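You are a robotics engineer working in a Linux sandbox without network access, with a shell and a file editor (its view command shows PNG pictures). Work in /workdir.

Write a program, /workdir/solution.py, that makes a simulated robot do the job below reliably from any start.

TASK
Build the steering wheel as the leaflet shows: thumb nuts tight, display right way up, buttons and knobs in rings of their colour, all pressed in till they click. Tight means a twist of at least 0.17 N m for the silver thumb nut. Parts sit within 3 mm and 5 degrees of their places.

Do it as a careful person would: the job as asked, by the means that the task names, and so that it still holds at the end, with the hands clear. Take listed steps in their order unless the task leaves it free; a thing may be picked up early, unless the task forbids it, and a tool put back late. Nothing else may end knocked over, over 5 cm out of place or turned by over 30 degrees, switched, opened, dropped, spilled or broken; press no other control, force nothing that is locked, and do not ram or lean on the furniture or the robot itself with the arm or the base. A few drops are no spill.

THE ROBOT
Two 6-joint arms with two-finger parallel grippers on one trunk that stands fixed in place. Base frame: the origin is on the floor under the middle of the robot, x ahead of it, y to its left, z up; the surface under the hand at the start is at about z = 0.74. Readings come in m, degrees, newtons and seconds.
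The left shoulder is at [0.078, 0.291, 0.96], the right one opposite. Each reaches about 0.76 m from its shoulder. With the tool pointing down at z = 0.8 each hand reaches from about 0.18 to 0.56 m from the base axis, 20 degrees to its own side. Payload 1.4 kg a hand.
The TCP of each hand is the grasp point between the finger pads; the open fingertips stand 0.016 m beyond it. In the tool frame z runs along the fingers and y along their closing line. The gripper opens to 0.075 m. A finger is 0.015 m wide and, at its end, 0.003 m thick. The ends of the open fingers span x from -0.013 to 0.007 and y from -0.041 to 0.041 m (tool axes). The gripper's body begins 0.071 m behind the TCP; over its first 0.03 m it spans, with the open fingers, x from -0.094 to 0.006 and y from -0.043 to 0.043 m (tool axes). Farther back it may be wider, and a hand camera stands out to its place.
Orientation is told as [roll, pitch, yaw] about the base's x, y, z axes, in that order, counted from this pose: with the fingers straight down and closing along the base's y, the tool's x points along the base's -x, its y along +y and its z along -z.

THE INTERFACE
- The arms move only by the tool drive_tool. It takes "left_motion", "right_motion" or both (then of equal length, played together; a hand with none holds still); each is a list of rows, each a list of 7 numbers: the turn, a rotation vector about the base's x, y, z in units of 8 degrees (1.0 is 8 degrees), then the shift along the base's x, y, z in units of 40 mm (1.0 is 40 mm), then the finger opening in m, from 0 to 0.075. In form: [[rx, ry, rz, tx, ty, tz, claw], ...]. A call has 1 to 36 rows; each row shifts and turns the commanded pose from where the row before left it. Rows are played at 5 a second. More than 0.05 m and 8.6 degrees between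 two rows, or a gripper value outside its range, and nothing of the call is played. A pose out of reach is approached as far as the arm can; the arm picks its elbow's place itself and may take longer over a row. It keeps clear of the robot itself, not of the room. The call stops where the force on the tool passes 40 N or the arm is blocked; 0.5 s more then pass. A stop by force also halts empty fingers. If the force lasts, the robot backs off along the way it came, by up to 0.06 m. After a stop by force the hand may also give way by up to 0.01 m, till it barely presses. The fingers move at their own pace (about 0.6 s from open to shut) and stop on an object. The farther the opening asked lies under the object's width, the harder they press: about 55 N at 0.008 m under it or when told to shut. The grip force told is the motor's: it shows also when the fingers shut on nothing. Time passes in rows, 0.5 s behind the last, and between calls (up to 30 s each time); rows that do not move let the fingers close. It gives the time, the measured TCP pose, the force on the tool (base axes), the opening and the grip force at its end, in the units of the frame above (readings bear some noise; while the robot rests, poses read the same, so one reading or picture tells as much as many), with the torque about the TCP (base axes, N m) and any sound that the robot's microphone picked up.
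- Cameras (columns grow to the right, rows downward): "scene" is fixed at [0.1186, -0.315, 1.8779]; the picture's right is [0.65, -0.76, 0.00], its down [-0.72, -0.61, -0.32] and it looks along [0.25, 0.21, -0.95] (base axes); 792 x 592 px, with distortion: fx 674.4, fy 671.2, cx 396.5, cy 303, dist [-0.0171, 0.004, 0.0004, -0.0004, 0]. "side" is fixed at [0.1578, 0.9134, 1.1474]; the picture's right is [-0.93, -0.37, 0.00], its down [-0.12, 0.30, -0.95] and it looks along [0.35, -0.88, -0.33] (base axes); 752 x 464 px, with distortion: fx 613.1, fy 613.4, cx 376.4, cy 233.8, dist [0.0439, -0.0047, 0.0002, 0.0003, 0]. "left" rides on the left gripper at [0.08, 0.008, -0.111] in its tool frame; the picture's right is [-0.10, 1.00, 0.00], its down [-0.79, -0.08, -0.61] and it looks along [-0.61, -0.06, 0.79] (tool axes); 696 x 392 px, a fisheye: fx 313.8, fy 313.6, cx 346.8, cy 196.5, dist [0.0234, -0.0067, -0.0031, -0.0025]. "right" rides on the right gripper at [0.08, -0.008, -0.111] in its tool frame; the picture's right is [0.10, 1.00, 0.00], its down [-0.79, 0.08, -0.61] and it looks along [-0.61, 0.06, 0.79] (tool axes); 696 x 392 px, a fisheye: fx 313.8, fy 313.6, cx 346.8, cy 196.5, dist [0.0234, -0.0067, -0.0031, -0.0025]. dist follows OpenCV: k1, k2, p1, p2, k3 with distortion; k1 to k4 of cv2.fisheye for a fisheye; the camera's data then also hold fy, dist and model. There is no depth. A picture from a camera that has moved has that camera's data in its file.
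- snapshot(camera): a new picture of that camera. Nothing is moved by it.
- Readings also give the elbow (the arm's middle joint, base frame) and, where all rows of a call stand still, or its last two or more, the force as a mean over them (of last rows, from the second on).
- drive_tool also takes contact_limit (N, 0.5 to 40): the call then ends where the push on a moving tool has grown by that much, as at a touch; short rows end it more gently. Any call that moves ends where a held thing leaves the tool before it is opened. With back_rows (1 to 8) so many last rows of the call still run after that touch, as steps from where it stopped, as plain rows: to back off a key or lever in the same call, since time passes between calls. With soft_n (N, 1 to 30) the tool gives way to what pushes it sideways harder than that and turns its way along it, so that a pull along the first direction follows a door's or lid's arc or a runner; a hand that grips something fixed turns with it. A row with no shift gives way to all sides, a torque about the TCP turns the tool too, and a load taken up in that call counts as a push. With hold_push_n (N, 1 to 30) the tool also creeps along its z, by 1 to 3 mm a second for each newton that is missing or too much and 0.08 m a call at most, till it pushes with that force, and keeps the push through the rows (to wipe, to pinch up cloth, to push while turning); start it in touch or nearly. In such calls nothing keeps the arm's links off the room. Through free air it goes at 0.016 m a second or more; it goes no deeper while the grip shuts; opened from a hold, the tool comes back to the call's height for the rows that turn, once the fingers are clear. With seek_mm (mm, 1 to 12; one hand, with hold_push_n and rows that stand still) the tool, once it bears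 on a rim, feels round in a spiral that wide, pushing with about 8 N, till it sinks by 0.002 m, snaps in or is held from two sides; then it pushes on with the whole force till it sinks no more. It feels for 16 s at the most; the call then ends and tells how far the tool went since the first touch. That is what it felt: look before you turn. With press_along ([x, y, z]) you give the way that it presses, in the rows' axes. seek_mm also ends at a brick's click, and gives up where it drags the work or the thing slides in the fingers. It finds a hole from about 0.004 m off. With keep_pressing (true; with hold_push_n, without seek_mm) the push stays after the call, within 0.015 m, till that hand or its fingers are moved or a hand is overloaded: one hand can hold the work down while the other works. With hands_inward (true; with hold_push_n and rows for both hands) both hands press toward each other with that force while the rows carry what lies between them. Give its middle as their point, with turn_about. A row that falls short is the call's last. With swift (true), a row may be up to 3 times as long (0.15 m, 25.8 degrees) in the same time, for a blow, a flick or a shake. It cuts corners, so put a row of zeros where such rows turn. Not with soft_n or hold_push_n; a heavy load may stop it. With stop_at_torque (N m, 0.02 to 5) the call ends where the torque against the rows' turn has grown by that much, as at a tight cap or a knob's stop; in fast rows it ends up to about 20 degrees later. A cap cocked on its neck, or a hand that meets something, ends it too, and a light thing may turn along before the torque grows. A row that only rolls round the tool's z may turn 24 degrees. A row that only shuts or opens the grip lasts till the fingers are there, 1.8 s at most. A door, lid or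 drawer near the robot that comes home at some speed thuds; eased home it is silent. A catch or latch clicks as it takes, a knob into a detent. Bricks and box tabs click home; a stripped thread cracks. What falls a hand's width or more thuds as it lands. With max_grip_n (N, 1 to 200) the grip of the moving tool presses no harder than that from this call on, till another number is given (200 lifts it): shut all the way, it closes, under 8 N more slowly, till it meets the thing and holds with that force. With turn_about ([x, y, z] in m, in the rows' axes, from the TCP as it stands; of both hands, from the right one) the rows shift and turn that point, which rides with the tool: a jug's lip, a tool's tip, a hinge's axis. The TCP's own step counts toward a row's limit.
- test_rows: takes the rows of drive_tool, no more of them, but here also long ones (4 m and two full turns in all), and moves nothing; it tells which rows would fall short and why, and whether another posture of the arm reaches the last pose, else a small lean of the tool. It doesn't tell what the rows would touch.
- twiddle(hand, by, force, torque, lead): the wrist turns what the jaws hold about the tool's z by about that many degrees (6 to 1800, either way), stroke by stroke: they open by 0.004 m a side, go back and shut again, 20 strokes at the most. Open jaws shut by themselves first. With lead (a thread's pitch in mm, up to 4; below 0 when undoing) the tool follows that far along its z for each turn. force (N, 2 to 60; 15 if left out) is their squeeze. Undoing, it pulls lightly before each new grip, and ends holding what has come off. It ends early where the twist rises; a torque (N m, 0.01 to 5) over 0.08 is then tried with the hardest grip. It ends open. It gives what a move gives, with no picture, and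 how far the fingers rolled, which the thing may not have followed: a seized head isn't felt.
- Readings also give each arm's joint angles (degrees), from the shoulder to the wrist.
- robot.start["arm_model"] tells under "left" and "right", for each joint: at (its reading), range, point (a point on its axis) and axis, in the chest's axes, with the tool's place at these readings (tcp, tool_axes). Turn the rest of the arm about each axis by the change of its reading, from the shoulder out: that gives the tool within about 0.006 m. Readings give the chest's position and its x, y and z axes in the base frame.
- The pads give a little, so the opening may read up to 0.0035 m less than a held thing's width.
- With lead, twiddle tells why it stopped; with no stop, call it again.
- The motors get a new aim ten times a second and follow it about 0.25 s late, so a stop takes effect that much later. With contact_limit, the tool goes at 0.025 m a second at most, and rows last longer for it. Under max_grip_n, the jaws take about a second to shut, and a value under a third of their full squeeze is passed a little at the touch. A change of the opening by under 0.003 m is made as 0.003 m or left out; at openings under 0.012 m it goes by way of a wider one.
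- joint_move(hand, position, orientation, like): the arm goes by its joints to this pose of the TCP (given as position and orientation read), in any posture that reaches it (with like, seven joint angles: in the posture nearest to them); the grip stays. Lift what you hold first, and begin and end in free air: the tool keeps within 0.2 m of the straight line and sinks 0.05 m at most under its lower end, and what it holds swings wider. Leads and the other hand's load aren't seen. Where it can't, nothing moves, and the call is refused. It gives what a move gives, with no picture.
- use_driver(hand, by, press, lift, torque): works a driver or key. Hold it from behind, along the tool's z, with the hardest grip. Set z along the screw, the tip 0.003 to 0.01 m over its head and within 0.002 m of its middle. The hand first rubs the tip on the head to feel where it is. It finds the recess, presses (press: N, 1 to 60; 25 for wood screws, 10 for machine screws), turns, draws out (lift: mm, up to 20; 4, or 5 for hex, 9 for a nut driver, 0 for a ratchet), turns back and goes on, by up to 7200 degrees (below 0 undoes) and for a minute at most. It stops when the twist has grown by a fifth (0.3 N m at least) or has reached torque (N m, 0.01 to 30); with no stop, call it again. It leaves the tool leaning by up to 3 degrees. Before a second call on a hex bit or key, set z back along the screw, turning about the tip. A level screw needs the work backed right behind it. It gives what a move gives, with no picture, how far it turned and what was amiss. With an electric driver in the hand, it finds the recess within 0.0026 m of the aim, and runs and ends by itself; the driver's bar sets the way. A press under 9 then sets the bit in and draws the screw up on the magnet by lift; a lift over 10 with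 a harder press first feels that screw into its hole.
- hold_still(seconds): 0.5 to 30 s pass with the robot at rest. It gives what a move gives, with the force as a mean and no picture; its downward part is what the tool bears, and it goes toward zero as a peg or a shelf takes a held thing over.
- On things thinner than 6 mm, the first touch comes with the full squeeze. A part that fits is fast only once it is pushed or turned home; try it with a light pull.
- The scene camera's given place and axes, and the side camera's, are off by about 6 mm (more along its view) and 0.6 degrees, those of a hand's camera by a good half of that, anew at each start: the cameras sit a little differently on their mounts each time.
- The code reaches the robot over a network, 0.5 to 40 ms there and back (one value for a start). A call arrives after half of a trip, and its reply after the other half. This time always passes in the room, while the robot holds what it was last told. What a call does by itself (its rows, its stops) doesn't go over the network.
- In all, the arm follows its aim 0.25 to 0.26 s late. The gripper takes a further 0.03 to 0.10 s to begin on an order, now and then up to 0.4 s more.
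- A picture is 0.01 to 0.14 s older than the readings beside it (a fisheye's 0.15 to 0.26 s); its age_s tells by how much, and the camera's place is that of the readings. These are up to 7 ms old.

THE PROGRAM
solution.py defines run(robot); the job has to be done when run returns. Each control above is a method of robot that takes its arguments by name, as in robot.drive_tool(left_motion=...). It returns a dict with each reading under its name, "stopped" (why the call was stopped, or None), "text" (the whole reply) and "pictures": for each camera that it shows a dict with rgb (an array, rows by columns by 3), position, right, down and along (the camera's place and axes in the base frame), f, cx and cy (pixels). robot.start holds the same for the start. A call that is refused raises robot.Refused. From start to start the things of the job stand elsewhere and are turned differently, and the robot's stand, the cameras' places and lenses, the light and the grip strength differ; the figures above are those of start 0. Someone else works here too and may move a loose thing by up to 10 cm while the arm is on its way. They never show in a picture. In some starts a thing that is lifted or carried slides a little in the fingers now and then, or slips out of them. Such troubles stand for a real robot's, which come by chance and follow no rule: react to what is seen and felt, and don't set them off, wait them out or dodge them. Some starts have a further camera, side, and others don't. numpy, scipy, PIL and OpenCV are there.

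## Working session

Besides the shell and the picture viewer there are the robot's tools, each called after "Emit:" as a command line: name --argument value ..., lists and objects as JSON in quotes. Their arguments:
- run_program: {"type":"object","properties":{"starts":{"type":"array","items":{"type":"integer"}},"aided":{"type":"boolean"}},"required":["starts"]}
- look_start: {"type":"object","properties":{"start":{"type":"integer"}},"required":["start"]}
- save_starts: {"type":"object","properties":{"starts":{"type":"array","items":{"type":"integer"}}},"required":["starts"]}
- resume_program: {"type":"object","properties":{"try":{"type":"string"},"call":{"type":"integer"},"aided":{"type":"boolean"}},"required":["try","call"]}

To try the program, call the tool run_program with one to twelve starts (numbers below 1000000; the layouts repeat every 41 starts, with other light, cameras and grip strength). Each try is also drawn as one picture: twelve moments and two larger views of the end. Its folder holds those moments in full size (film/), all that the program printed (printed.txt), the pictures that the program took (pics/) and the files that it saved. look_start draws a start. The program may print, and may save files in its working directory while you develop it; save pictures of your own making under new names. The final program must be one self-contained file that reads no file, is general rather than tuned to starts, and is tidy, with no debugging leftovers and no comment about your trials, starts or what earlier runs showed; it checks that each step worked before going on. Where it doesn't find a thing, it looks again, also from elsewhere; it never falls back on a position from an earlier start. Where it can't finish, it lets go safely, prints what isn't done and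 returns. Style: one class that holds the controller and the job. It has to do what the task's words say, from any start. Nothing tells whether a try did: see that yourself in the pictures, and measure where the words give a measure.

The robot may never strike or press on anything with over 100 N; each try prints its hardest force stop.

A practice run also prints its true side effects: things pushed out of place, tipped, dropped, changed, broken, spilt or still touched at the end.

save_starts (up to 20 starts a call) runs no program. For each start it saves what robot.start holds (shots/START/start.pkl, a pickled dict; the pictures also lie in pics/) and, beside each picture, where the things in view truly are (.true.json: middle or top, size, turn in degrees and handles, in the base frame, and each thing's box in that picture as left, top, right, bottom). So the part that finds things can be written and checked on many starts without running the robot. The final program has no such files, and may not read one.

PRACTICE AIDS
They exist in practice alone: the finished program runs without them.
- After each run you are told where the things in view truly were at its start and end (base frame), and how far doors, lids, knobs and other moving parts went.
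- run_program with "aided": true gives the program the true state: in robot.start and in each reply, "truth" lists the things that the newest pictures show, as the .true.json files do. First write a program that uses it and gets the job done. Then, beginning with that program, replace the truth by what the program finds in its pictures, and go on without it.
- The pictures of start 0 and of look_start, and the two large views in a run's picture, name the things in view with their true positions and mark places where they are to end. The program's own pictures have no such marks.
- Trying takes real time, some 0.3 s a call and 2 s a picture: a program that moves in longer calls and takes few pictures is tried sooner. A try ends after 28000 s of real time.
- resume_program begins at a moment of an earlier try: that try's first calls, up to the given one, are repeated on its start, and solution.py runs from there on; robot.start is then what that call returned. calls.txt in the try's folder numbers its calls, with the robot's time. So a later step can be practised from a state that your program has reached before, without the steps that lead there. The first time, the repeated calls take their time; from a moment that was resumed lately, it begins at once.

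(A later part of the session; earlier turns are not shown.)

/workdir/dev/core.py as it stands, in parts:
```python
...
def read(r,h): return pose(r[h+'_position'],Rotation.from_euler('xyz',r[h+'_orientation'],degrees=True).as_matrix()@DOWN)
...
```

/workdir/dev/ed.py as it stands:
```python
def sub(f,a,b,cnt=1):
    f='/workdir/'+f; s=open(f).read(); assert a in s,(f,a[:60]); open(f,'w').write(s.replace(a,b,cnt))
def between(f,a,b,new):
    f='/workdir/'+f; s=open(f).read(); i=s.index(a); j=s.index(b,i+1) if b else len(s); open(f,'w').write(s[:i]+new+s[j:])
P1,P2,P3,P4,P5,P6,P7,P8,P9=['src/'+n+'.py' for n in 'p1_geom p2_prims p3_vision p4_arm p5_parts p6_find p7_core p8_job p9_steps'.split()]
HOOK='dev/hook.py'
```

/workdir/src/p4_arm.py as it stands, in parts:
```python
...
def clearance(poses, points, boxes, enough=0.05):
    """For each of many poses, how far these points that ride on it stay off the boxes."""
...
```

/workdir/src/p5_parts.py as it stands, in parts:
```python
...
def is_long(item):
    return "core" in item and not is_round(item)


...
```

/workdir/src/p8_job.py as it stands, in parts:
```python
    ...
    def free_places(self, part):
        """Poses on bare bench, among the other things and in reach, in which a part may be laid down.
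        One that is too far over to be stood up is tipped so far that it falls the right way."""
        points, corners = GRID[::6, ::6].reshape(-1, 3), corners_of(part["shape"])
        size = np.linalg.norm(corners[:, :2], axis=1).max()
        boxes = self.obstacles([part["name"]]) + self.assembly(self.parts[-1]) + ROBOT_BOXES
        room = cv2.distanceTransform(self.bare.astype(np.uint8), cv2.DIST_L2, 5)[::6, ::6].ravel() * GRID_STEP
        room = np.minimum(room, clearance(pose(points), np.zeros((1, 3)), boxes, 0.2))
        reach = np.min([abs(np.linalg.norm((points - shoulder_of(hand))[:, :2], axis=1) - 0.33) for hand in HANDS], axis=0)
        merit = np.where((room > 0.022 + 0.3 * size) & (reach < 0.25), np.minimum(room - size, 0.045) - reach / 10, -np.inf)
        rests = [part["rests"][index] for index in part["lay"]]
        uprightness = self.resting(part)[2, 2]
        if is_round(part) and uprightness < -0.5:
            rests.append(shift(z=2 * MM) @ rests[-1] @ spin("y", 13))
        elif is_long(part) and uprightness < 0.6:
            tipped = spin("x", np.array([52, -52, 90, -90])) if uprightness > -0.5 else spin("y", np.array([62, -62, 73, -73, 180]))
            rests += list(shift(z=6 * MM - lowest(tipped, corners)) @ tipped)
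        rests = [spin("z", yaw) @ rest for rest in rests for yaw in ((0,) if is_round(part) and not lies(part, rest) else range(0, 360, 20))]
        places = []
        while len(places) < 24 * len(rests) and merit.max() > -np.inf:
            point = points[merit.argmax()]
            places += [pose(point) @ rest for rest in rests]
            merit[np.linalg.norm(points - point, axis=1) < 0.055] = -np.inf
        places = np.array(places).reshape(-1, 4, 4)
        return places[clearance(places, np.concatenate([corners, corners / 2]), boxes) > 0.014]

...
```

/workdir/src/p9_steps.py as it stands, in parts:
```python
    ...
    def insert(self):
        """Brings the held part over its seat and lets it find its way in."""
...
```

```bash
cd /workdir; cat src/p7_core.py
```

```text
# ---------------------------------------------------------------- the controller and the job

PLAY, PLAY_MEMORY, BACKLASH = math.radians(0.35), math.radians(60), math.radians(0.12)
DETOUR = 0.7
TOUR = ((-51, 0.27, -40), (-45, 0.36, 0), (-35, 0.58, 0), (0, 0.55, 0), (30, 0.4, 0), (-8, 0.38, 0), (10, 0.19, 70))  # angle, reach, yaw


def spread_of(*deviations):
    """A pose's covariance from three deviations in mm and three in degrees."""
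    return np.diag(np.r_[np.array(deviations[:3]) * MM, np.radians(deviations[3:])] ** 2)


OFFSETS, STAND = np.diag(np.radians([0.5, 0.5, 0.5, 4, 1.7, 2]) ** 2), spread_of(2.5, 2.5, 2.5, 0, 0, 0)
FIT_NOISE = spread_of(0.25, 0.25, 0.25, 0.12, 0.12, 0.12)
SLIDE = spread_of(4, 0.7, 4, 2, 9, 3)


def lever(point, origin):
    """Turns a step about origin into the same step about point."""
    matrix = np.eye(6)
    matrix[:3, 3:] = np.cross(np.eye(3), point - origin).T
    return matrix


def upright(T):
    U, _, V = np.linalg.svd(T[:3, :3])
    return pose(T[:3, 3], U @ V)


def eased(length):
    """The shares of a way of this length after each row; no row goes farther than 1, and the first and last go less."""
    count = 1
    while True:
        speeds = np.minimum(np.minimum(np.arange(1, count + 1) / 2.0, np.arange(count, 0, -1) / 4.0), 1.0)
        if speeds.sum() >= length:
            return np.cumsum(speeds) / speeds.sum()
        count += 1


def row_length(step):
    return max(np.linalg.norm(step[:3]) / 0.04, math.degrees(np.linalg.norm(step[3:])) / 8, 1e-6)


class Trouble(Exception):
    """A step did not come off."""


class WheelBuilder:
    """Keeps one Kalman filter over the arms' errors, the cameras' mounts and the things' poses, and does the job."""

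    def __init__(self, robot):
        self.robot, self.reading = robot, robot.start
        self.fixtures, self.parts = make_fixtures(), make_parts()
        self.things = {item["name"]: item for item in self.fixtures + self.parts}
        self.known, self.seated, self.done, self.efforts, self.blocks = set(), {}, [], [], []
        self.parked, self.calibrated, self.brought, self.clicked, self.overturned, self.misfits = (set() for _ in range(6))
        self.bare = np.zeros(GRID.shape[:2], bool)
        self.failed_holds, self.tried_places = ({name: [] for name in self.things} for _ in range(2))
        self.false_places = []
        self.held, self.random = None, np.random.default_rng(0)
        self.opening = {hand: min(max(self.reading[hand + "_grip_width"], 0.0), WIDE_OPEN) for hand in HANDS}
        self.value, self.carrier, self.slot, self.spread = {}, {}, {}, np.zeros((0, 0))
        self.told_mount, self.angles, self.aim = {}, {}, {}
        for hand in HANDS:
            told = told_tool(self.reading, hand)
            self.angles[hand], self.aim[hand] = arm_angles(hand, told), told
            self.told_mount[hand] = inverse(told) @ upright(told_camera(self.reading["pictures"][hand]))
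            self.believe(hand + " offset", np.radians([0, 0, 0.6, 0, 0, 0]), OFFSETS)
            self.believe(hand + " stand", np.r_[-1.5 * MM * UP, 0, 0, 0], STAND)
            self.believe(hand + " play", np.zeros(6), np.eye(6) * PLAY ** 2)
            self.believe(hand + " camera", self.told_mount[hand], spread_of(3.5, 2.5, 4, 0.3, 0.3, 0.3), hand)
            self.believe(hand + " fingers", np.eye(4), spread_of(0.1, 0.1, 0.1, 0.05, 0.05, 0.05), hand)

    # ------------------------------------------------------------ what is believed

    def believe(self, name, value, spread, carrier=None, anchor=None):
        """Starts afresh on six unknowns: joint errors, or a pose in the room or in the carrier's tool frame.
        A pose with an anchor is known against that one."""
        if name not in self.slot:
            self.slot[name] = slice(len(self.spread), len(self.spread) + 6)
            self.spread = np.pad(self.spread, (0, 6))
        rows = self.sensitivity(anchor, value[:3, 3]) if anchor else np.zeros((6, len(self.spread)))
        slot, shared = self.slot[name], rows @ self.spread
        self.spread[slot, :], self.spread[:, slot] = shared, shared.T
        self.spread[slot, slot] = shared @ rows.T + spread
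        self.value[name], self.carrier[name] = value, carrier

    def loosen(self, name, spread):
        self.spread[self.slot[name], self.slot[name]] += spread

    def joint_error(self, hand):
        return self.value[hand + " offset"] + self.value[hand + " play"]

    def stand(self, hand):
        """How far an arm is shifted: its joints' offsets turn the tool, but leave it in place amid its reach."""
        read, true = arm_pose(hand, MIDDLE_ANGLES + np.outer((0, 1), self.value[hand + " offset"]))[0][:, :3, 3]
        return self.value[hand + " stand"][:3] + read - true

    def true_arm(self, hand, angles):
        return arm_pose(hand, angles + self.joint_error(hand), self.stand(hand))

    def read_angles(self, hand, poses):
        """What the joints read when the tool truly is at these poses."""
        return arm_angles(hand, poses, self.stand(hand)) - self.joint_error(hand)

    def tool(self, hand):
        return self.true_arm(hand, self.angles[hand])[0]

    def base(self):
        """The thing that the seats are measured from."""
        return "wheel plate" if "wheel plate" in self.seated else "jig"

    def seat_of(self, part):
        return self.value[self.base()] @ inverse(self.things[self.base()].get("seat", np.eye(4))) @ part["seat"]

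    def where(self, name):
        if name in self.seated:
            return self.seat_of(self.things[name])
        carrier = self.carrier[name]
        return self.value[name] if carrier is None else self.tool(carrier) @ self.value[name]

    def resting(self, part):
        """Where a part is, also a nut that only looks the right way up; a round part that lies is taken to have its x downward."""
        T = self.where(part["name"]) @ (NUT_OVERTURNED if part["name"] in self.overturned else np.eye(4))
        return T @ spin("z", heading(-T[2, :2]) * lies(part, T))

    def centre(self, item):
        return carry(self.where(item["name"]), middle_of(item))

    def sensitivity(self, name, point):
        """How all the unknowns move a point that rides on this pose."""
        rows, carrier = np.zeros((6, len(self.spread))), self.carrier[name]
        frame = np.eye(3)
        if carrier is not None:
            tool, axes = self.true_arm(carrier, self.angles[carrier])
            middle, middle_axes = self.true_arm(carrier, MIDDLE_ANGLES)
            rows[:, self.slot[carrier + " offset"]] = rows[:, self.slot[carrier + " play"]] = joint_effects(axes, point)
            rows[:3, self.slot[carrier + " offset"]] -= joint_effects(middle_axes, middle[:3, 3])[:3]
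            rows[:3, self.slot[carrier + " stand"]] = np.eye(3, 6)
            frame = tool[:3, :3]
        rows[:, self.slot[name]] = lever(point, self.where(name)[:3, 3]) @ np.kron(np.eye(2), frame)
        return rows

    def take_reading(self, reply):
        self.reading, heard = reply, str(reply.get("heard"))
        for hand in HANDS:
            self.follow(hand, told_tool(reply, hand))
        if "pop" in heard:
            self.clicked -= self.under_the_fingers()
        elif "snap" in heard or "click" in heard:
            self.clicked |= self.under_the_fingers()

    def under_the_fingers(self):
        """The part that a sound came from: a snap is one going home, and a pop one coming loose again."""
        pads = np.array([carry(self.tool(hand), PAD) for hand in HANDS])
        gaps = {part["name"]: np.linalg.norm(carry(self.seat_of(part), corners_of(part["shape"]))[:, None] - pads, axis=2).min()
                for part in self.parts if part["kind"] in CLICKING and part["name"] in self.brought}
        return {name for name, gap in gaps.items() if gap == min(gaps.values()) < 0.04}

    def follow(self, hand, told):
        """The arm is now read at this pose; the farther it went, the less is known of the play in its joints."""
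        angles = arm_angles(hand, told)
        moved = np.maximum(abs(angles - self.angles[hand]) - math.radians(0.1), 0.0)
        kept, slot = math.exp(-np.linalg.norm(moved) / PLAY_MEMORY), self.slot[hand + " play"]
        self.value[hand + " play"] = self.value[hand + " play"] * kept
        self.spread[slot, :] *= kept
        self.spread[:, slot] *= kept
        self.loosen(hand + " play", np.diag((1 - kept ** 2) * PLAY ** 2 + np.minimum(moved, BACKLASH) ** 2))
        self.angles[hand] = angles

    # ------------------------------------------------------------ measuring in pictures

    def settle(self, seconds):
        self.take_reading(self.robot.hold_still(seconds=seconds))

    def snap(self, camera):
        if camera in HANDS and self.angles[camera][2] < math.radians(-35):
            self.settle(0.7)
        picture = self.robot.snapshot(camera=camera)["pictures"][camera]
        if camera in HANDS:
            self.follow(camera, upright(told_camera(picture)) @ inverse(self.told_mount[camera]))
        elif camera + " camera" not in self.value:
            self.believe(camera + " camera", upright(told_camera(picture)), spread_of(7, 7, 10, 0.6, 0.6, 0.6))
        return {**make_view(picture, self.where(camera + " camera"), self.own_solids(camera)), "name": camera}

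    def own_solids(self, camera):
        """The parts of the robot that may stand in a camera's way."""
        solids = list(SHELF)
        for hand in HANDS:
            tool, axes = self.true_arm(hand, self.angles[hand])
            solids += moved_shape(tool, gripper_solids(self.reading[hand + "_grip_width"]))
            if hand != camera:
                solids += link_solids(axes) + moved_shape(tool, [prism(rectangle(-94, 103, -45, 45), -190, -90)])
        return solids

    def things_screens(self, but=None):
        return [planes for name in sorted(self.known - {but}) for planes in screens_of(self.things[name]["shape"], self.where(name))]

    def screens(self, view, but=None):
        """The planes of the solids that may hide a thing from a view's camera."""
        own = [] if but == view["name"] + " fingers" else self.own_solids(view["name"])
        return [body["planes"] for body in own] + self.things_screens(but)

    def relation(self, view, name):
        """How the unknowns move a thing against a view's camera, and the covariance of that."""
        point = self.where(name)[:3, 3]
        rows = self.sensitivity(name, point) - self.sensitivity(view["name"] + " camera", point)
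        return rows, rows @ self.spread @ rows.T + spread_of(0.05, 0.05, 0.05, 0.02, 0.02, 0.02)

    def measure(self, view, name, shape=None, tries=0):
        """Fits a thing's edges to a view within what is known of it, beginning there and at so many random poses around."""
        T, view["camera"] = self.where(name), self.where(view["name"] + " camera")
        (rows, doubt), screens = self.relation(view, name), self.screens(view, name)
        distance = np.linalg.norm(T[:3, 3] - view["camera"][:3, 3])
        reach = int(np.clip(2.5 * math.sqrt(np.trace(doubt[:3, :3])) * view["picture"]["f"] / distance, 5, 26))
        starts = [nudge(T, step) for step in [np.zeros(6), *self.random.multivariate_normal(np.zeros(6), doubt, tries)]]
        fits = [fit_shape(view, shape or self.things[name]["shape"], T, doubt, screens, reach, start) for start in starts]
        most = max(fit["count"] for fit in fits)
        for fit in fits:
            step, whole = step_between(T, fit["pose"]), min(fit["count"] / (0.85 * most), 1.0) if fit["count"] >= 20 else 0.0
            fit.update(rows=rows, doubt=doubt, step=step, merit=fit["share"] * whole - 0.004 * step @ np.linalg.solve(doubt, step))
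        return max(fits, key=lambda fit: fit["merit"])

    def accept(self, fit):
        """Lets a fit correct all that is believed."""
        rows, doubt, information = fit["rows"], fit["doubt"], fit["information"]
        tempered = np.linalg.solve(np.eye(6) + information @ FIT_NOISE, information)
        surprise = np.linalg.solve(np.eye(6) + information @ FIT_NOISE, (inverse(doubt) + information) @ fit["step"])
        damping, gain = inverse(np.eye(6) + tempered @ doubt), self.spread @ rows.T
        change = gain @ damping @ surprise
        self.spread = self.spread - gain @ damping @ tempered @ gain.T
        self.spread = (self.spread + self.spread.T) / 2
        for name, slot in self.slot.items():
            value = self.value[name]
            self.value[name] = value + change[slot] if value.ndim == 1 else nudge(value, change[slot])

    def observe(self, view, name, slack=np.zeros((6, 6)), least=0.45, shape=None):
        """Measures a thing and, if enough of its edges are found, believes the result. It may have moved by the slack."""
        fit = self.measure(view, name, shape)
        if fit["merit"] < 0.85 and fit["count"]:
            self.loosen(name, slack)
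            wider = self.measure(view, name, shape, 12)
            small = name in self.things and is_round(self.things[name]) and self.carrier[name]
            if wider["merit"] > max(fit["merit"] + (0.2 if small else 0.08), least):
                fit = wider
            else:
                self.loosen(name, -slack)
        if fit["merit"] > least:
            self.accept(fit)
        return fit["merit"] > least

    def see(self, hand, name):
        """Measures a thing with a hand's camera; if it does not show, once more when the arm has come to rest."""
        if self.observe(self.snap(hand), name):
            return True
        self.settle(1.0)
        self.loosen(hand + " play", np.eye(6) * PLAY ** 2)
        return self.observe(self.snap(hand), name, least=0.6)

    # ------------------------------------------------------------ finding things

    def tops(self):
        names = [name for name in self.things if name in self.known and (name in self.seated or "seat" not in self.things[name])]
        return [(self.where(name), self.things[name]["top"]) for name in names if "top" in self.things[name]]

    def sockets(self, item):
        """Where a part may stand in holes: on a board, or at its seat once it has been brought there."""
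        return [self.where(board["name"]) @ T for board in self.fixtures if board["name"] in self.known
                for kind, T in board.get("sockets", ()) if kind == item.get("kind")] + (
            [self.seat_of(item) @ shift(z=item["proud"] / 2)] if item["name"] in self.brought else [])

    def candidates(self, view, item, near=None):
        """The poses that a thing may have in a view, each with a score for its colours and its edges."""
        view["camera"] = self.where(view["name"] + " camera")
        screens, found = self.screens(view, item["name"]), []
        blind = screens_of(self.things["leaflet"]["shape"], self.where("leaflet")) if "leaflet" in self.known else ()
        tops = self.tops() if "seat" in item else ()
        for look, sockets in [(item, self.sockets(item))] + ([(item["back"], ())] if "back" in item else []):
            for option in sightings(view, look, tops, sockets, near, blind):
                rivals = sum(other["rest"] == option["rest"] and other["item"] is look for other in found)
                if (len(found) < 10 or rivals < 3) and not is_hidden(option, screens):
                    fit = fit_shape(view, item["shape"], option["pose"], spread_of(3, 3, 0.1, 0.1, 0.1, 4), screens, 10 if near else 6)
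                    edges = 0.5 + 0.5 * min(fit["share"], 1.0)
                    if is_long(item):
                        edges *= edges * (1 + 0.35 * pins_shown(view, item, fit["pose"]))
                    found.append({**option, **fit, "score": option["paint"] * edges})
        return found

    def credit(self, sighting):
        """A sighting's score, less if it is partly covered, and less where things were seen before that were not there."""
        view, item = sighting["view"], sighting["item"]
        shown = seen_at(view, view["open"], carry(sighting["pose"], item["halo"])).mean() if "core" in item else 1.0
        misses = sum(np.linalg.norm(centre_of(sighting) - place) < 0.035 for place in self.false_places)
        return sighting["score"] * (0.4 + 0.6 * shown) * 0.7 ** misses

    def spot(self, view, items, earlier):
        """Looks for these things in a view, the large ones first, and believes the best of these sightings and the earlier ones."""
        self.known -= {item["name"] for item in items}
        chosen = {}
        for _, group in itertools.groupby(items, lambda item: (item.get("kind") is None, item.get("kind") == "plate")):
            options, taken = [], []
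            for item in group:
                kept = [{**earlier[item["name"]], "pose": self.where(item["name"])}] if item["name"] in earlier else []
                if not kept or kept[0]["credit"] < item["clear"]:
                    options += [{**option, "credit": self.credit(option)} for option in self.candidates(view, item) if option["score"] > 0.4]
                options += kept
            for option in sorted(options, key=lambda option: -option["credit"]):
                name, apart = option["item"]["name"], all(np.linalg.norm(centre_of(option) - place) > 0.028 for place in taken)
                if name not in chosen and apart and not is_hidden(option, self.things_screens()):
                    if option["view"] is view:
                        self.note(view, option)
                    self.known.add(name)
                    chosen[name] = option
                    taken.append(centre_of(option))
        return chosen

    def forget(self, part, place):
        """The part is not at this place, where it was seen."""
        self.known.discard(part["name"])
        self.false_places.append(place)

    def note(self, view, sighting):
        name, tilt = sighting["item"]["name"], 9 if lies(sighting["item"], sighting["pose"]) else 0.2
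        if sighting["item"].get("kind") == "nut" and name in self.value and sighting["pose"][:3, 2] @ self.where(name)[:3, 2] < -0.7:
            self.overturned ^= {name}
        self.believe(name, sighting["pose"], spread_of(25, 25, 0.4, tilt, tilt, 9))
        self.known.add(name)
        rows, doubt = self.relation(view, name)
        firm = sighting["information"] + inverse(spread_of(3, 3, 3, 30, 30, 30))
        self.accept({"rows": rows, "doubt": doubt, "information": firm, "step": np.zeros(6)})

    def look_at(self, hand, target, yaw=0.0, pitch=10.0, distance=0.2):
        """A view of a point from the hand's camera, taken as nearly from this way and distance as the arm can."""
        yaws, pitches, distances = combinations(range(-120, 121, 15), range(-20, 61, 10), distance * np.array([1, 1.2, 1.5, 2]))
        leans = tool_pose((0, 0, 0), heading(target - shoulder_of(hand)) + yaws, pitches)
        cameras = leans @ self.value[hand + " camera"]
        poses = pose(target - unit(cameras[:, :3, 2] - 0.25 * cameras[:, :3, 1]) * distances[:, None] - cameras[:, :3, 3]) @ leans
        ease = self.ease(hand, shift(z=-0.02) @ poses, WIDE_OPEN, self.obstacles())
        eyes, solids = (poses @ self.value[hand + " camera"])[:, :3, 3], self.things_screens()
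        covered = sum(hidden(target, eyes, planes, margin) for planes in solids for margin in (0.0, 0.02))
        covered += 3 * is_behind_shelf(eyes, target)
        cost = 3.0 * covered + ((yaws - yaw) / 40) ** 2 + ((pitches - pitch) / 35) ** 2 + ((distances - distance) / 0.08) ** 2
        cost += 100 * np.maximum(0.5 - ease, 0)
        self.opening[hand] = WIDE_OPEN
        if ease[cost.argmin()] > 0:
            self.travel(hand, poses[cost.argmin()])
        return self.snap(hand)

    def take_turn(self, hand):
        """Makes room for this hand and, the first time, learns its errors from several views of the work."""
        self.park(other(hand))
        if hand not in self.calibrated and "jig" in self.known:
            for yaw, pitch, distance in ((0, 0, 0.3), (45, 20, 0.24), (80, -10, 0.28), (0, 35, 0.22), (-45, 20, 0.24), (-80, -10, 0.26)):
                view = self.look_at(hand, carry(self.where("jig"), (0, -0.025, 0.03)), yaw, pitch, distance)
                self.observe(view, hand + " fingers", least=0.3, shape=finger_edges(self.reading[hand + "_grip_width"]))
                if self.observe(view, self.base()):
                    self.calibrated.add(hand)

    def distrust(self, hand):
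        """Has this hand learn its errors anew."""
        self.calibrated.discard(hand)
        self.loosen(hand + " offset", 0.2 * OFFSETS)
        self.loosen(hand + " stand", STAND)

    def views_of_the_bench(self):
        """Views that show the whole bench between them: from above with the arms aside, then from the hands."""
        for hand in HANDS:
            self.park(hand)
        yield self.snap("scene")
        for hand, (angle, reach, yaw) in itertools.product(HANDS, TOUR):
            self.take_turn(hand)
            target = shoulder_of(hand) * (1, 1, 0) + carry(spin("z", angle * side_of(hand)), (reach, 0, TABLE))
            yield self.look_at(hand, target, yaw * side_of(hand), 0, 0.33)
            if angle == 0:
                yield self.snap("scene")

    def search(self, items):
        """Looks all over the bench until each of these things has shown clearly."""
        self.known -= {item["name"] for item in items}
        best = {}
        for view in self.views_of_the_bench():
            best = self.spot(view, items, best)
            if view["name"] == "scene":
                bench = (seen_at(view, colours_of(view)["bench"], GRID) > 0.5).astype(np.uint8)
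                self.bare |= cv2.morphologyEx(bench, cv2.MORPH_CLOSE, np.ones((25, 25))) > 0
            if all(item["name"] in best and best[item["name"]]["credit"] >= item["clear"] for item in items):
                return

    def keep_track(self, view, item):
        """Measures a thing that parts stand in; a loose board that does not show where it was may have been moved."""
        if not self.observe(view, item["name"], least=0.6) and "sockets" in item:
            T = self.where(item["name"])
            options = [option for option in self.candidates(view, item, (T[:3, 3], 0.1)) if option["pose"][:3, 0] @ T[:3, 0] > 0.5]
            best = max(options, key=lambda option: option["score"], default=None)
            if best and best["score"] > item["clear"] and best["share"] > 0.7:
                self.note(view, best)

    def inspect(self, hand, part):
        """Looks closely at a part until two views agree on it, and at what is around it."""
        name, target = part["name"], self.centre(part)
        distance = 0.19 + np.linalg.norm(corners_of(part["shape"]), axis=1).max()
        polls = [[{"pose": self.where(name), "score": 0.15}]]
        self.known.discard(name)

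        def votes(option):
            return [max((other["score"] for other in poll if alike(part, other["pose"], option["pose"])), default=0.0) for poll in polls]

        for yaw in (40, -40, 0, 80):
            view = self.look_at(hand, target, yaw, 10, distance)
            for item in self.fixtures[1:3] + [self.things[self.base()]]:
                if item["name"] in self.known and np.linalg.norm(self.centre(item) - target) < 0.2:
                    self.keep_track(view, item)
            polls.append([option for option in self.candidates(view, part, (target, 0.13)) if option["share"] >= 0.45 * (part["kind"] in CLICKING)])
            best = max(polls[-1], key=lambda option: sum(votes(option)) + option["score"] / 10, default={"score": 0.0})
            if best["score"] > 0.4:
                if not (name in self.known and alike(part, best["pose"], self.where(name)) and self.observe(view, name)):
                    self.note(view, best)
                target = self.centre(part)
                if sum(vote > 0.4 for vote in votes(best)) > 1:
                    break
        if name not in self.known:
            self.forget(part, target)
            raise Trouble(f"the {name} is not where it was")
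        if self.failed_holds[name] and not is_round(part):
            self.observe(view, name, spread_of(3, 3, 4, 12, 12, 5), least=0.7)
        for item in self.parts:
            if item["name"] in self.known - {name, *self.seated} and np.linalg.norm(self.centre(item) - target) < 0.07:
                self.observe(view, item["name"], least=0.6)
```

```bash
cd /workdir; python - <<'E'
import sys; sys.path.insert(0,'dev')
from ed import *
sub(P8,"""        return places[clearance(places, np.concatenate([corners, corners / 2]), boxes) > 0.014]""",
"""        falls = is_long(part) * (places[:, 2, 2] < 0.9)
        return places[clearance(places, np.concatenate([corners, corners / 2]), boxes, 0.05) > 0.014 + 0.03 * falls]""")
E
grep -n "def clearance" -A14 src/p*.py; cat dev/hook.py | head -150
```

```text
src/p4_arm.py:134:def clearance(poses, points, boxes, enough=0.05):
src/p4_arm.py-135-    """For each of many poses, how far these points that ride on it stay off the boxes."""
src/p4_arm.py-136-    gaps = np.full(len(poses), enough)
src/p4_arm.py-137-    extent = np.linalg.norm(points, axis=1).max()
src/p4_arm.py-138-    for box in boxes:
src/p4_arm.py-139-        near = np.linalg.norm(poses[:, :3, 3] - box["middle"], axis=1) < box["size"] + extent + enough
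src/p4_arm.py-140-        planes = (box["planes"] @ poses[near]).astype(np.float32)
src/p4_arm.py-141-        heights = planes[..., :3] @ points.T.astype(np.float32) + planes[..., 3:]
src/p4_arm.py-142-        gaps[near] = np.minimum(gaps[near], heights.max(1).min(1))
src/p4_arm.py-143-    return gaps
src/p4_arm.py-144-
src/p4_arm.py-145-
src/p4_arm.py-146-def gap_to_spikes(poses, opening, spikes):
src/p4_arm.py-147-    """For each of many tool poses, how far the fingers' roots, the gripper's body and its camera stay off these points."""
src/p4_arm.py-148-    points, roots = carry(inverse(poses), spikes)[:, :, None] / MM, opening / 2 / MM + 18
# ---- practice hooks
import pickle, time as _time, traceback
np.set_printoptions(precision=1, suppress=True, linewidth=220)
U6 = np.array([1e3, 1e3, 1e3, 57.3, 57.3, 57.3])
_W = WheelBuilder
_state = dict(calls=0, truth=None, time=0.0, fails={})
_log = open('log.txt', 'w')
STATE, MAXFAIL, STOP_AFTER, PICS = None, 4, None, True
def say(*a): print(f"[{_state['calls']}]", *a, file=_log, flush=True)
NAMES = {'paddle bar': ('shift paddle bar', (0, -.4, 2)), 'spacer': ('wheel spacer', (0, -8, 7)), 'wheel plate': ('steering wheel plate', (0, 11, 2)), 'clamp plate': ('clamp plate', (0, -8, 4)), 'display': ('dash display', (0, 0, 4))}
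for _c in BUTTONS: NAMES[_c + ' button'] = (_c + ' push button', (0, 0, .5))
for _c in KNOBS: NAMES[_c + ' knob'] = (_c + ' rotary knob', (0, 0, 3))
for _i in range(3): NAMES[f'thumb nut {_i + 1}'] = ('silver thumb nut', (0, 0, 6.3))
def show(T): return np.r_[T[:3, 3] * 1e3, heading(T[:3, 0]), math.degrees(math.acos(min(T[2, 2], 1)))]
def showtool(T): return np.r_[T[:3, 3] * 1e3, wrap(heading(T[:3, 1]) - 90), math.degrees(math.atan2(-T[2, 0], -T[2, 2])), math.degrees(math.asin(T[2, 1]))]
def true_of(b, name, T=None):
    if name not in NAMES or not _state['truth'] or name not in b.value: return ''
    T = b.where(name) if T is None else T
    n, c = NAMES[name]; P = carry(T, np.array(c) * MM); L = [t for t in _state['truth'] if t['name'] == n]
    if not L: return ''
    t = min(L, key=lambda t: np.linalg.norm(P - t['centre']))
    return f"| true {(np.array(t['centre']) * 1e3).round().astype(int)} y{t['yaw']:.0f} t{t['tilt']} bel-true {(P - t['centre']) * 1e3} y{heading(T[:3, 0]):.0f} t{show(T)[4]:.0f}"
def _short(s):
    for a, c in (('the force on the tool changed by as much as was asked', 'TOUCH'), ("; the commanded pose now lies on the row's line, as far along as the tool got", ''), ('; the commanded pose is now the measured one', ''), ('stopped in ', ''), (' (right hand)', ''), (' (left hand)', '')): s = s.replace(a, c)
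    return s
class _Spy:
    def __init__(s, robot): s._r = robot; s.start = robot.start; s.Refused = robot.Refused; _state['truth'] = robot.start.get('truth')
    def __getattr__(s, name):
        f = getattr(s._r, name)
        def call(**kw):
            try: r = f(**kw)
            finally: _state['calls'] += 1
            if r.get('truth'): _state['truth'] = r['truth']
            _state['time'] = r.get('time', _state['time'])
            extra = {k.replace('the left tool ', '').replace('the right tool ', '')[:24]: v for k, v in r.items() if 'joints allow' not in k and k not in ('taken', 'stops so far', 'text', 'pictures', 'truth', 'stopped', 'time', 'chest position', 'chest axes') and not k.startswith(('left_', 'right_', 'left joints', 'right joints', 'taken', 'stopped in'))}
            if name == 'drive_tool':
                h = 'left' if 'left_motion' in kw else 'right'; o = {k: v for k, v in kw.items() if 'motion' not in k and k != 'press_along'}
                say(f"    d {h[0]} n{len(kw[h + '_motion'])} t{r['time']:.0f}", showtool(_state['b'].truly(h, r)).round().astype(int), 'e%.0f' % r.get(h + '_joint angles', [0] * 4)[3], o or '', 'F', np.array(r.get(h + '_mean force', r[h + '_contact_force'])), 'tz', r[h + '_torque'][2], 'w%.1f g%.0f' % (r[h + '_grip_width'] * 1e3, r[h + '_gripper_force']), 'HEARD ' + str(extra.pop('heard')) if 'heard' in extra else '', _short(r.get('stopped') or ''), extra or '')
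            elif 'heard' in r: say('    HEARD in', name, r['heard'])
            return r
        return call
_init = _W.__init__
def _init2(self, robot): _state['b'] = self; _init(self, _Spy(robot))
_W.truly = lambda b, h, r: b.true_arm(h, arm_angles(h, told_tool(r, h)))[0]
_W.__init__ = _init2
_KEYS = ('value', 'carrier', 'slot', 'angles', 'opening', 'told_mount', 'known', 'seated', 'blocks', 'false_places')
_snap = _W.snap
def _snap2(self, camera):
    v = _snap(self, camera); v['n'] = _state['calls']
    if PICS:
        v['draw'] = cv2.resize((255 * (v['picture']['rgb'] / 255.) ** .75).astype(np.uint8), None, fx=2, fy=2, interpolation=cv2.INTER_CUBIC)
        cv2.imwrite(f"o{v['n']:04d}.jpg", v['draw'][:, :, ::-1], [cv2.IMWRITE_JPEG_QUALITY, 80])
        pickle.dump(dict(picture={k: x for k, x in v['picture'].items() if k != 'rgb'}, name=camera, belief={k: getattr(self, k) for k in _KEYS}, spread=self.spread.astype(np.float32),
                     reading={k: x for k, x in self.reading.items() if k not in ('pictures', 'text', 'truth')}, truth=_state['truth']), open(f"s{v['n']:04d}.pkl", 'wb'))
    return v
_W.snap = _snap2
def _dots(b, view, name, shape, T, good):
    if not PICS: return
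    view['camera'] = b.where(view['name'] + ' camera')
    t = edge_table(view, shape or b.things[name]['shape'], T, b.screens(view, name), 3)
    if t is not None:
        ok = (t['weights'] * np.exp(-.5 * (t['offsets'] / .8) ** 2)).sum(1) > .2
        for p, o in zip(t['pixels'], ok): cv2.circle(view['draw'], tuple(np.round(((p + .5) * 2 - .5) * 8).astype(int)), 7, ((0, 255, 0) if good else (255, 255, 0)) if o else (255, 0, 255), -1, cv2.LINE_AA, 3)
        cv2.imwrite(f"o{view['n']:04d}.jpg", view['draw'][:, :, ::-1], [cv2.IMWRITE_JPEG_QUALITY, 80])
_observe = _W.observe
def _observe2(self, view, name, *a, **k):
    box, used = [], []; m, ac = self.measure, self.accept
    self.measure = lambda *a, **k: box.append(m(*a, **k)) or box[-1]
    self.accept = lambda f: (used.append(f), ac(f))
    try: good = _observe(self, view, name, *a, **k)
    finally: del self.measure, self.accept
    f = used[-1] if used else box[0]
    _dots(self, view, name, k.get('shape'), self.where(name), good)
    held = self.held and self.held['part']['name'] == name
    say(f"   see {view['name'][0]} {name} {'ok' if good else 'NO'}{' WIDE' if f is not box[0] else ''}", '/'.join('%.2f' % x['merit'] for x in box), f"n{f['count']}", f['step'] * U6, 'sd', np.sqrt(np.diag(f['doubt'])) * U6, true_of(self, name))
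    return good
_W.observe = _observe2
_note = _W.note
def _note2(self, view, s):
    _note(self, view, s); n = s['item']['name']; _dots(self, view, n, None, self.where(n), True)
    say(f"   spot {view['name'][0]} {n} {s['score']:.2f} p{s['paint']:.2f} e{s['share']:.2f} r{s['rest']}", show(self.where(n)).round().astype(int), true_of(self, n))
_W.note = _note2
def _trace(fn, text=None, after=None):
    f = getattr(_W, fn)
    def g(self, *a, **k):
        if text: say(' ', fn, text(self, *a, **k))
        try: r = f(self, *a, **k)
        except Trouble as e:
            if not hasattr(e, 'said'): e.said = 1; say('TROUBLE in', fn, e)
            raise
        if after: say(' ', fn, '->', after(self, r, *a, **k))
        return r
    setattr(_W, fn, g)
_trace('plan', after=lambda b, w, p, *a, **k: w and f"{w['hand']} cost {w['cost']:.2f} tool {showtool(b.resting(p) @ w['poses']).round().astype(int)} rel pitch {math.degrees(math.acos(-w['poses'][2, 2])):.0f} w{w['widths'] * 1e3:.1f} " + ('seat' if w['straight'] else 'relay' if 'lying' in w else 'ROUGH %.0f %.0f' % tuple(np.degrees(np.arcsin(w['poses'][[0, 2], 1])))))
_trace('plan_load', after=lambda b, w, a: f"sq{b.held.get('square')} w{b.held['width'] * 1e3:.1f} " + ('seat' if w is None else f"place {show(w).round().astype(int)} tool {showtool(b.load_at(w)).round().astype(int)}"))
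_trace('plan_drag', after=lambda b, r, p: f"{r[0]} tool {showtool(r[1]).round().astype(int)} move {r[2] * 1e3} from {show(b.resting(p)).round().astype(int)} to {show(r[3]).round().astype(int)}")
_trace('search', lambda b, items: [i['name'] for i in items][:4], lambda b, r, items: ['missing'] + [i['name'] for i in items if i['name'] not in b.known])
_trace('height_over_seat', after=lambda b, r: '%.1f' % (r * 1e3))
_trace('look_at_work', after=lambda b, r, h: (step_between(b.seat_of(b.held['part']), b.where(b.held['part']['name']))[:3] * 1e3, 'tilt %.1f' % show(b.where(b.held['part']['name']))[4]))
_trace('seen_at_seat', after=lambda b, r, h, p: (None if r is None else r * U6, true_of(b, p['name'], b.seat_of(p))))
_trace('plan_strokes', after=lambda b, r, p: (r[0], 'pitch %.0f' % showtool(r[1])[4], round(r[2]), round(r[3])))
for _fn in ('pick', 'locate', 'confirm', 'advance', 'approach', 'inspect', 'insert', 'seat', 'tighten', 'travel', 'drive'): _trace(_fn)
for _fn in ('recover', 'lay_down', 'release', 'press_home', 'drag', 'distrust', 'press', 'set_down', 'check_over'):
    if hasattr(_W, _fn): _trace(_fn, lambda *a, **k: '')
_work = _W.work_on
def _work2(self, part, aside=False):
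    n = part['name']
    if n in self.done: return True
    if STOP_AFTER and STOP_AFTER in self.done: raise Trouble('enough')
    if _state['fails'].get(n, 0) >= MAXFAIL:
        if part['kind'] == 'plate': raise Trouble('gave up on ' + n)
        say('GIVE UP', n); print('GIVE UP', n); self.done.append(n); return True
    d = {k: v for k, v in self.__dict__.items() if k not in ('robot', 'parts', 'fixtures', 'things') and not callable(v)}
    d['reading'] = {k: v for k, v in self.reading.items() if k not in ('pictures', 'truth')}; d['calls'] = _state['calls']
    if not self.held: pickle.dump(d, open(f"c{_state['calls']:04d}.pkl", 'wb'))
    say('====', n, 'aside' * aside, 't%.0f' % _state['time'])
    ok = _work(self, part, aside)
    if not ok: _state['fails'][n] = _state['fails'].get(n, 0) + 1
    return ok
_W.work_on = _work2
_over = _W.check_over
def _over2(self):
    gone = [n for n in self.done if _state['fails'].get(n, 0) >= MAXFAIL]; self.done = [n for n in self.done if n not in gone]; _over(self); self.done += gone
_W.check_over = _over2
_hemmed = _W.is_hemmed_in
_W.is_hemmed_in = lambda self, part: not self.seated and _hemmed(self, part)
def restore(robot):
    import base64, zlib
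    d = pickle.loads(zlib.decompress(base64.b64decode(STATE))); _state['calls'] = d.pop('calls')
    b = WheelBuilder.__new__(WheelBuilder); b.__dict__.update(d); b.robot = _Spy(robot); _state['b'] = b
    if isinstance(b.seated, list): b.seated = {n: .0065 for n in b.seated}; b.efforts = b.presses; b.overturned = set()
    for h in HANDS:
        if h + ' stand' not in b.value:
            b.believe(h + ' stand', np.zeros(6), STAND); b.value[h + ' stand'] = np.r_[-b.stand(h), 0, 0, 0]
    b.misfits = getattr(b, 'misfits', set())
    if isinstance(b.false_places, dict): b.tried_places = {n: [] for n in b.false_places}; b.false_places = []
    b.fixtures, b.parts = make_fixtures(), make_parts(); b.things = {i['name']: i for i in b.fixtures + b.parts}; b.survey = lambda: None
    return b
def run(robot):
    try: (restore(robot) if STATE else WheelBuilder(robot)).run()
    except Exception: say(traceback.format_exc()); raise
    say('END t%.0f' % _state['time'])
```

```bash
cd /workdir; sed -i 's/corners \/ 2\]), boxes, 0.05) > 0.014/corners \/ 2]), boxes) > 0.014/' src/p8_job.py; grep -n "falls" src/p8_job.py; python build.py - MAXFAIL=3; python -c "import ast;ast.parse(open('solution.py').read())"; df -h . | tail -1; du -sh runs
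```

```text
186:        One that is too far over to be stood up is tipped so far that it falls the right way."""
208:        falls = is_long(part) * (places[:, 2, 2] < 0.9)
209:        return places[clearance(places, np.concatenate([corners, corners / 2]), boxes) > 0.014 + 0.03 * falls]
/dev/vda        252G   15G   67G  19% /
13G	runs
```

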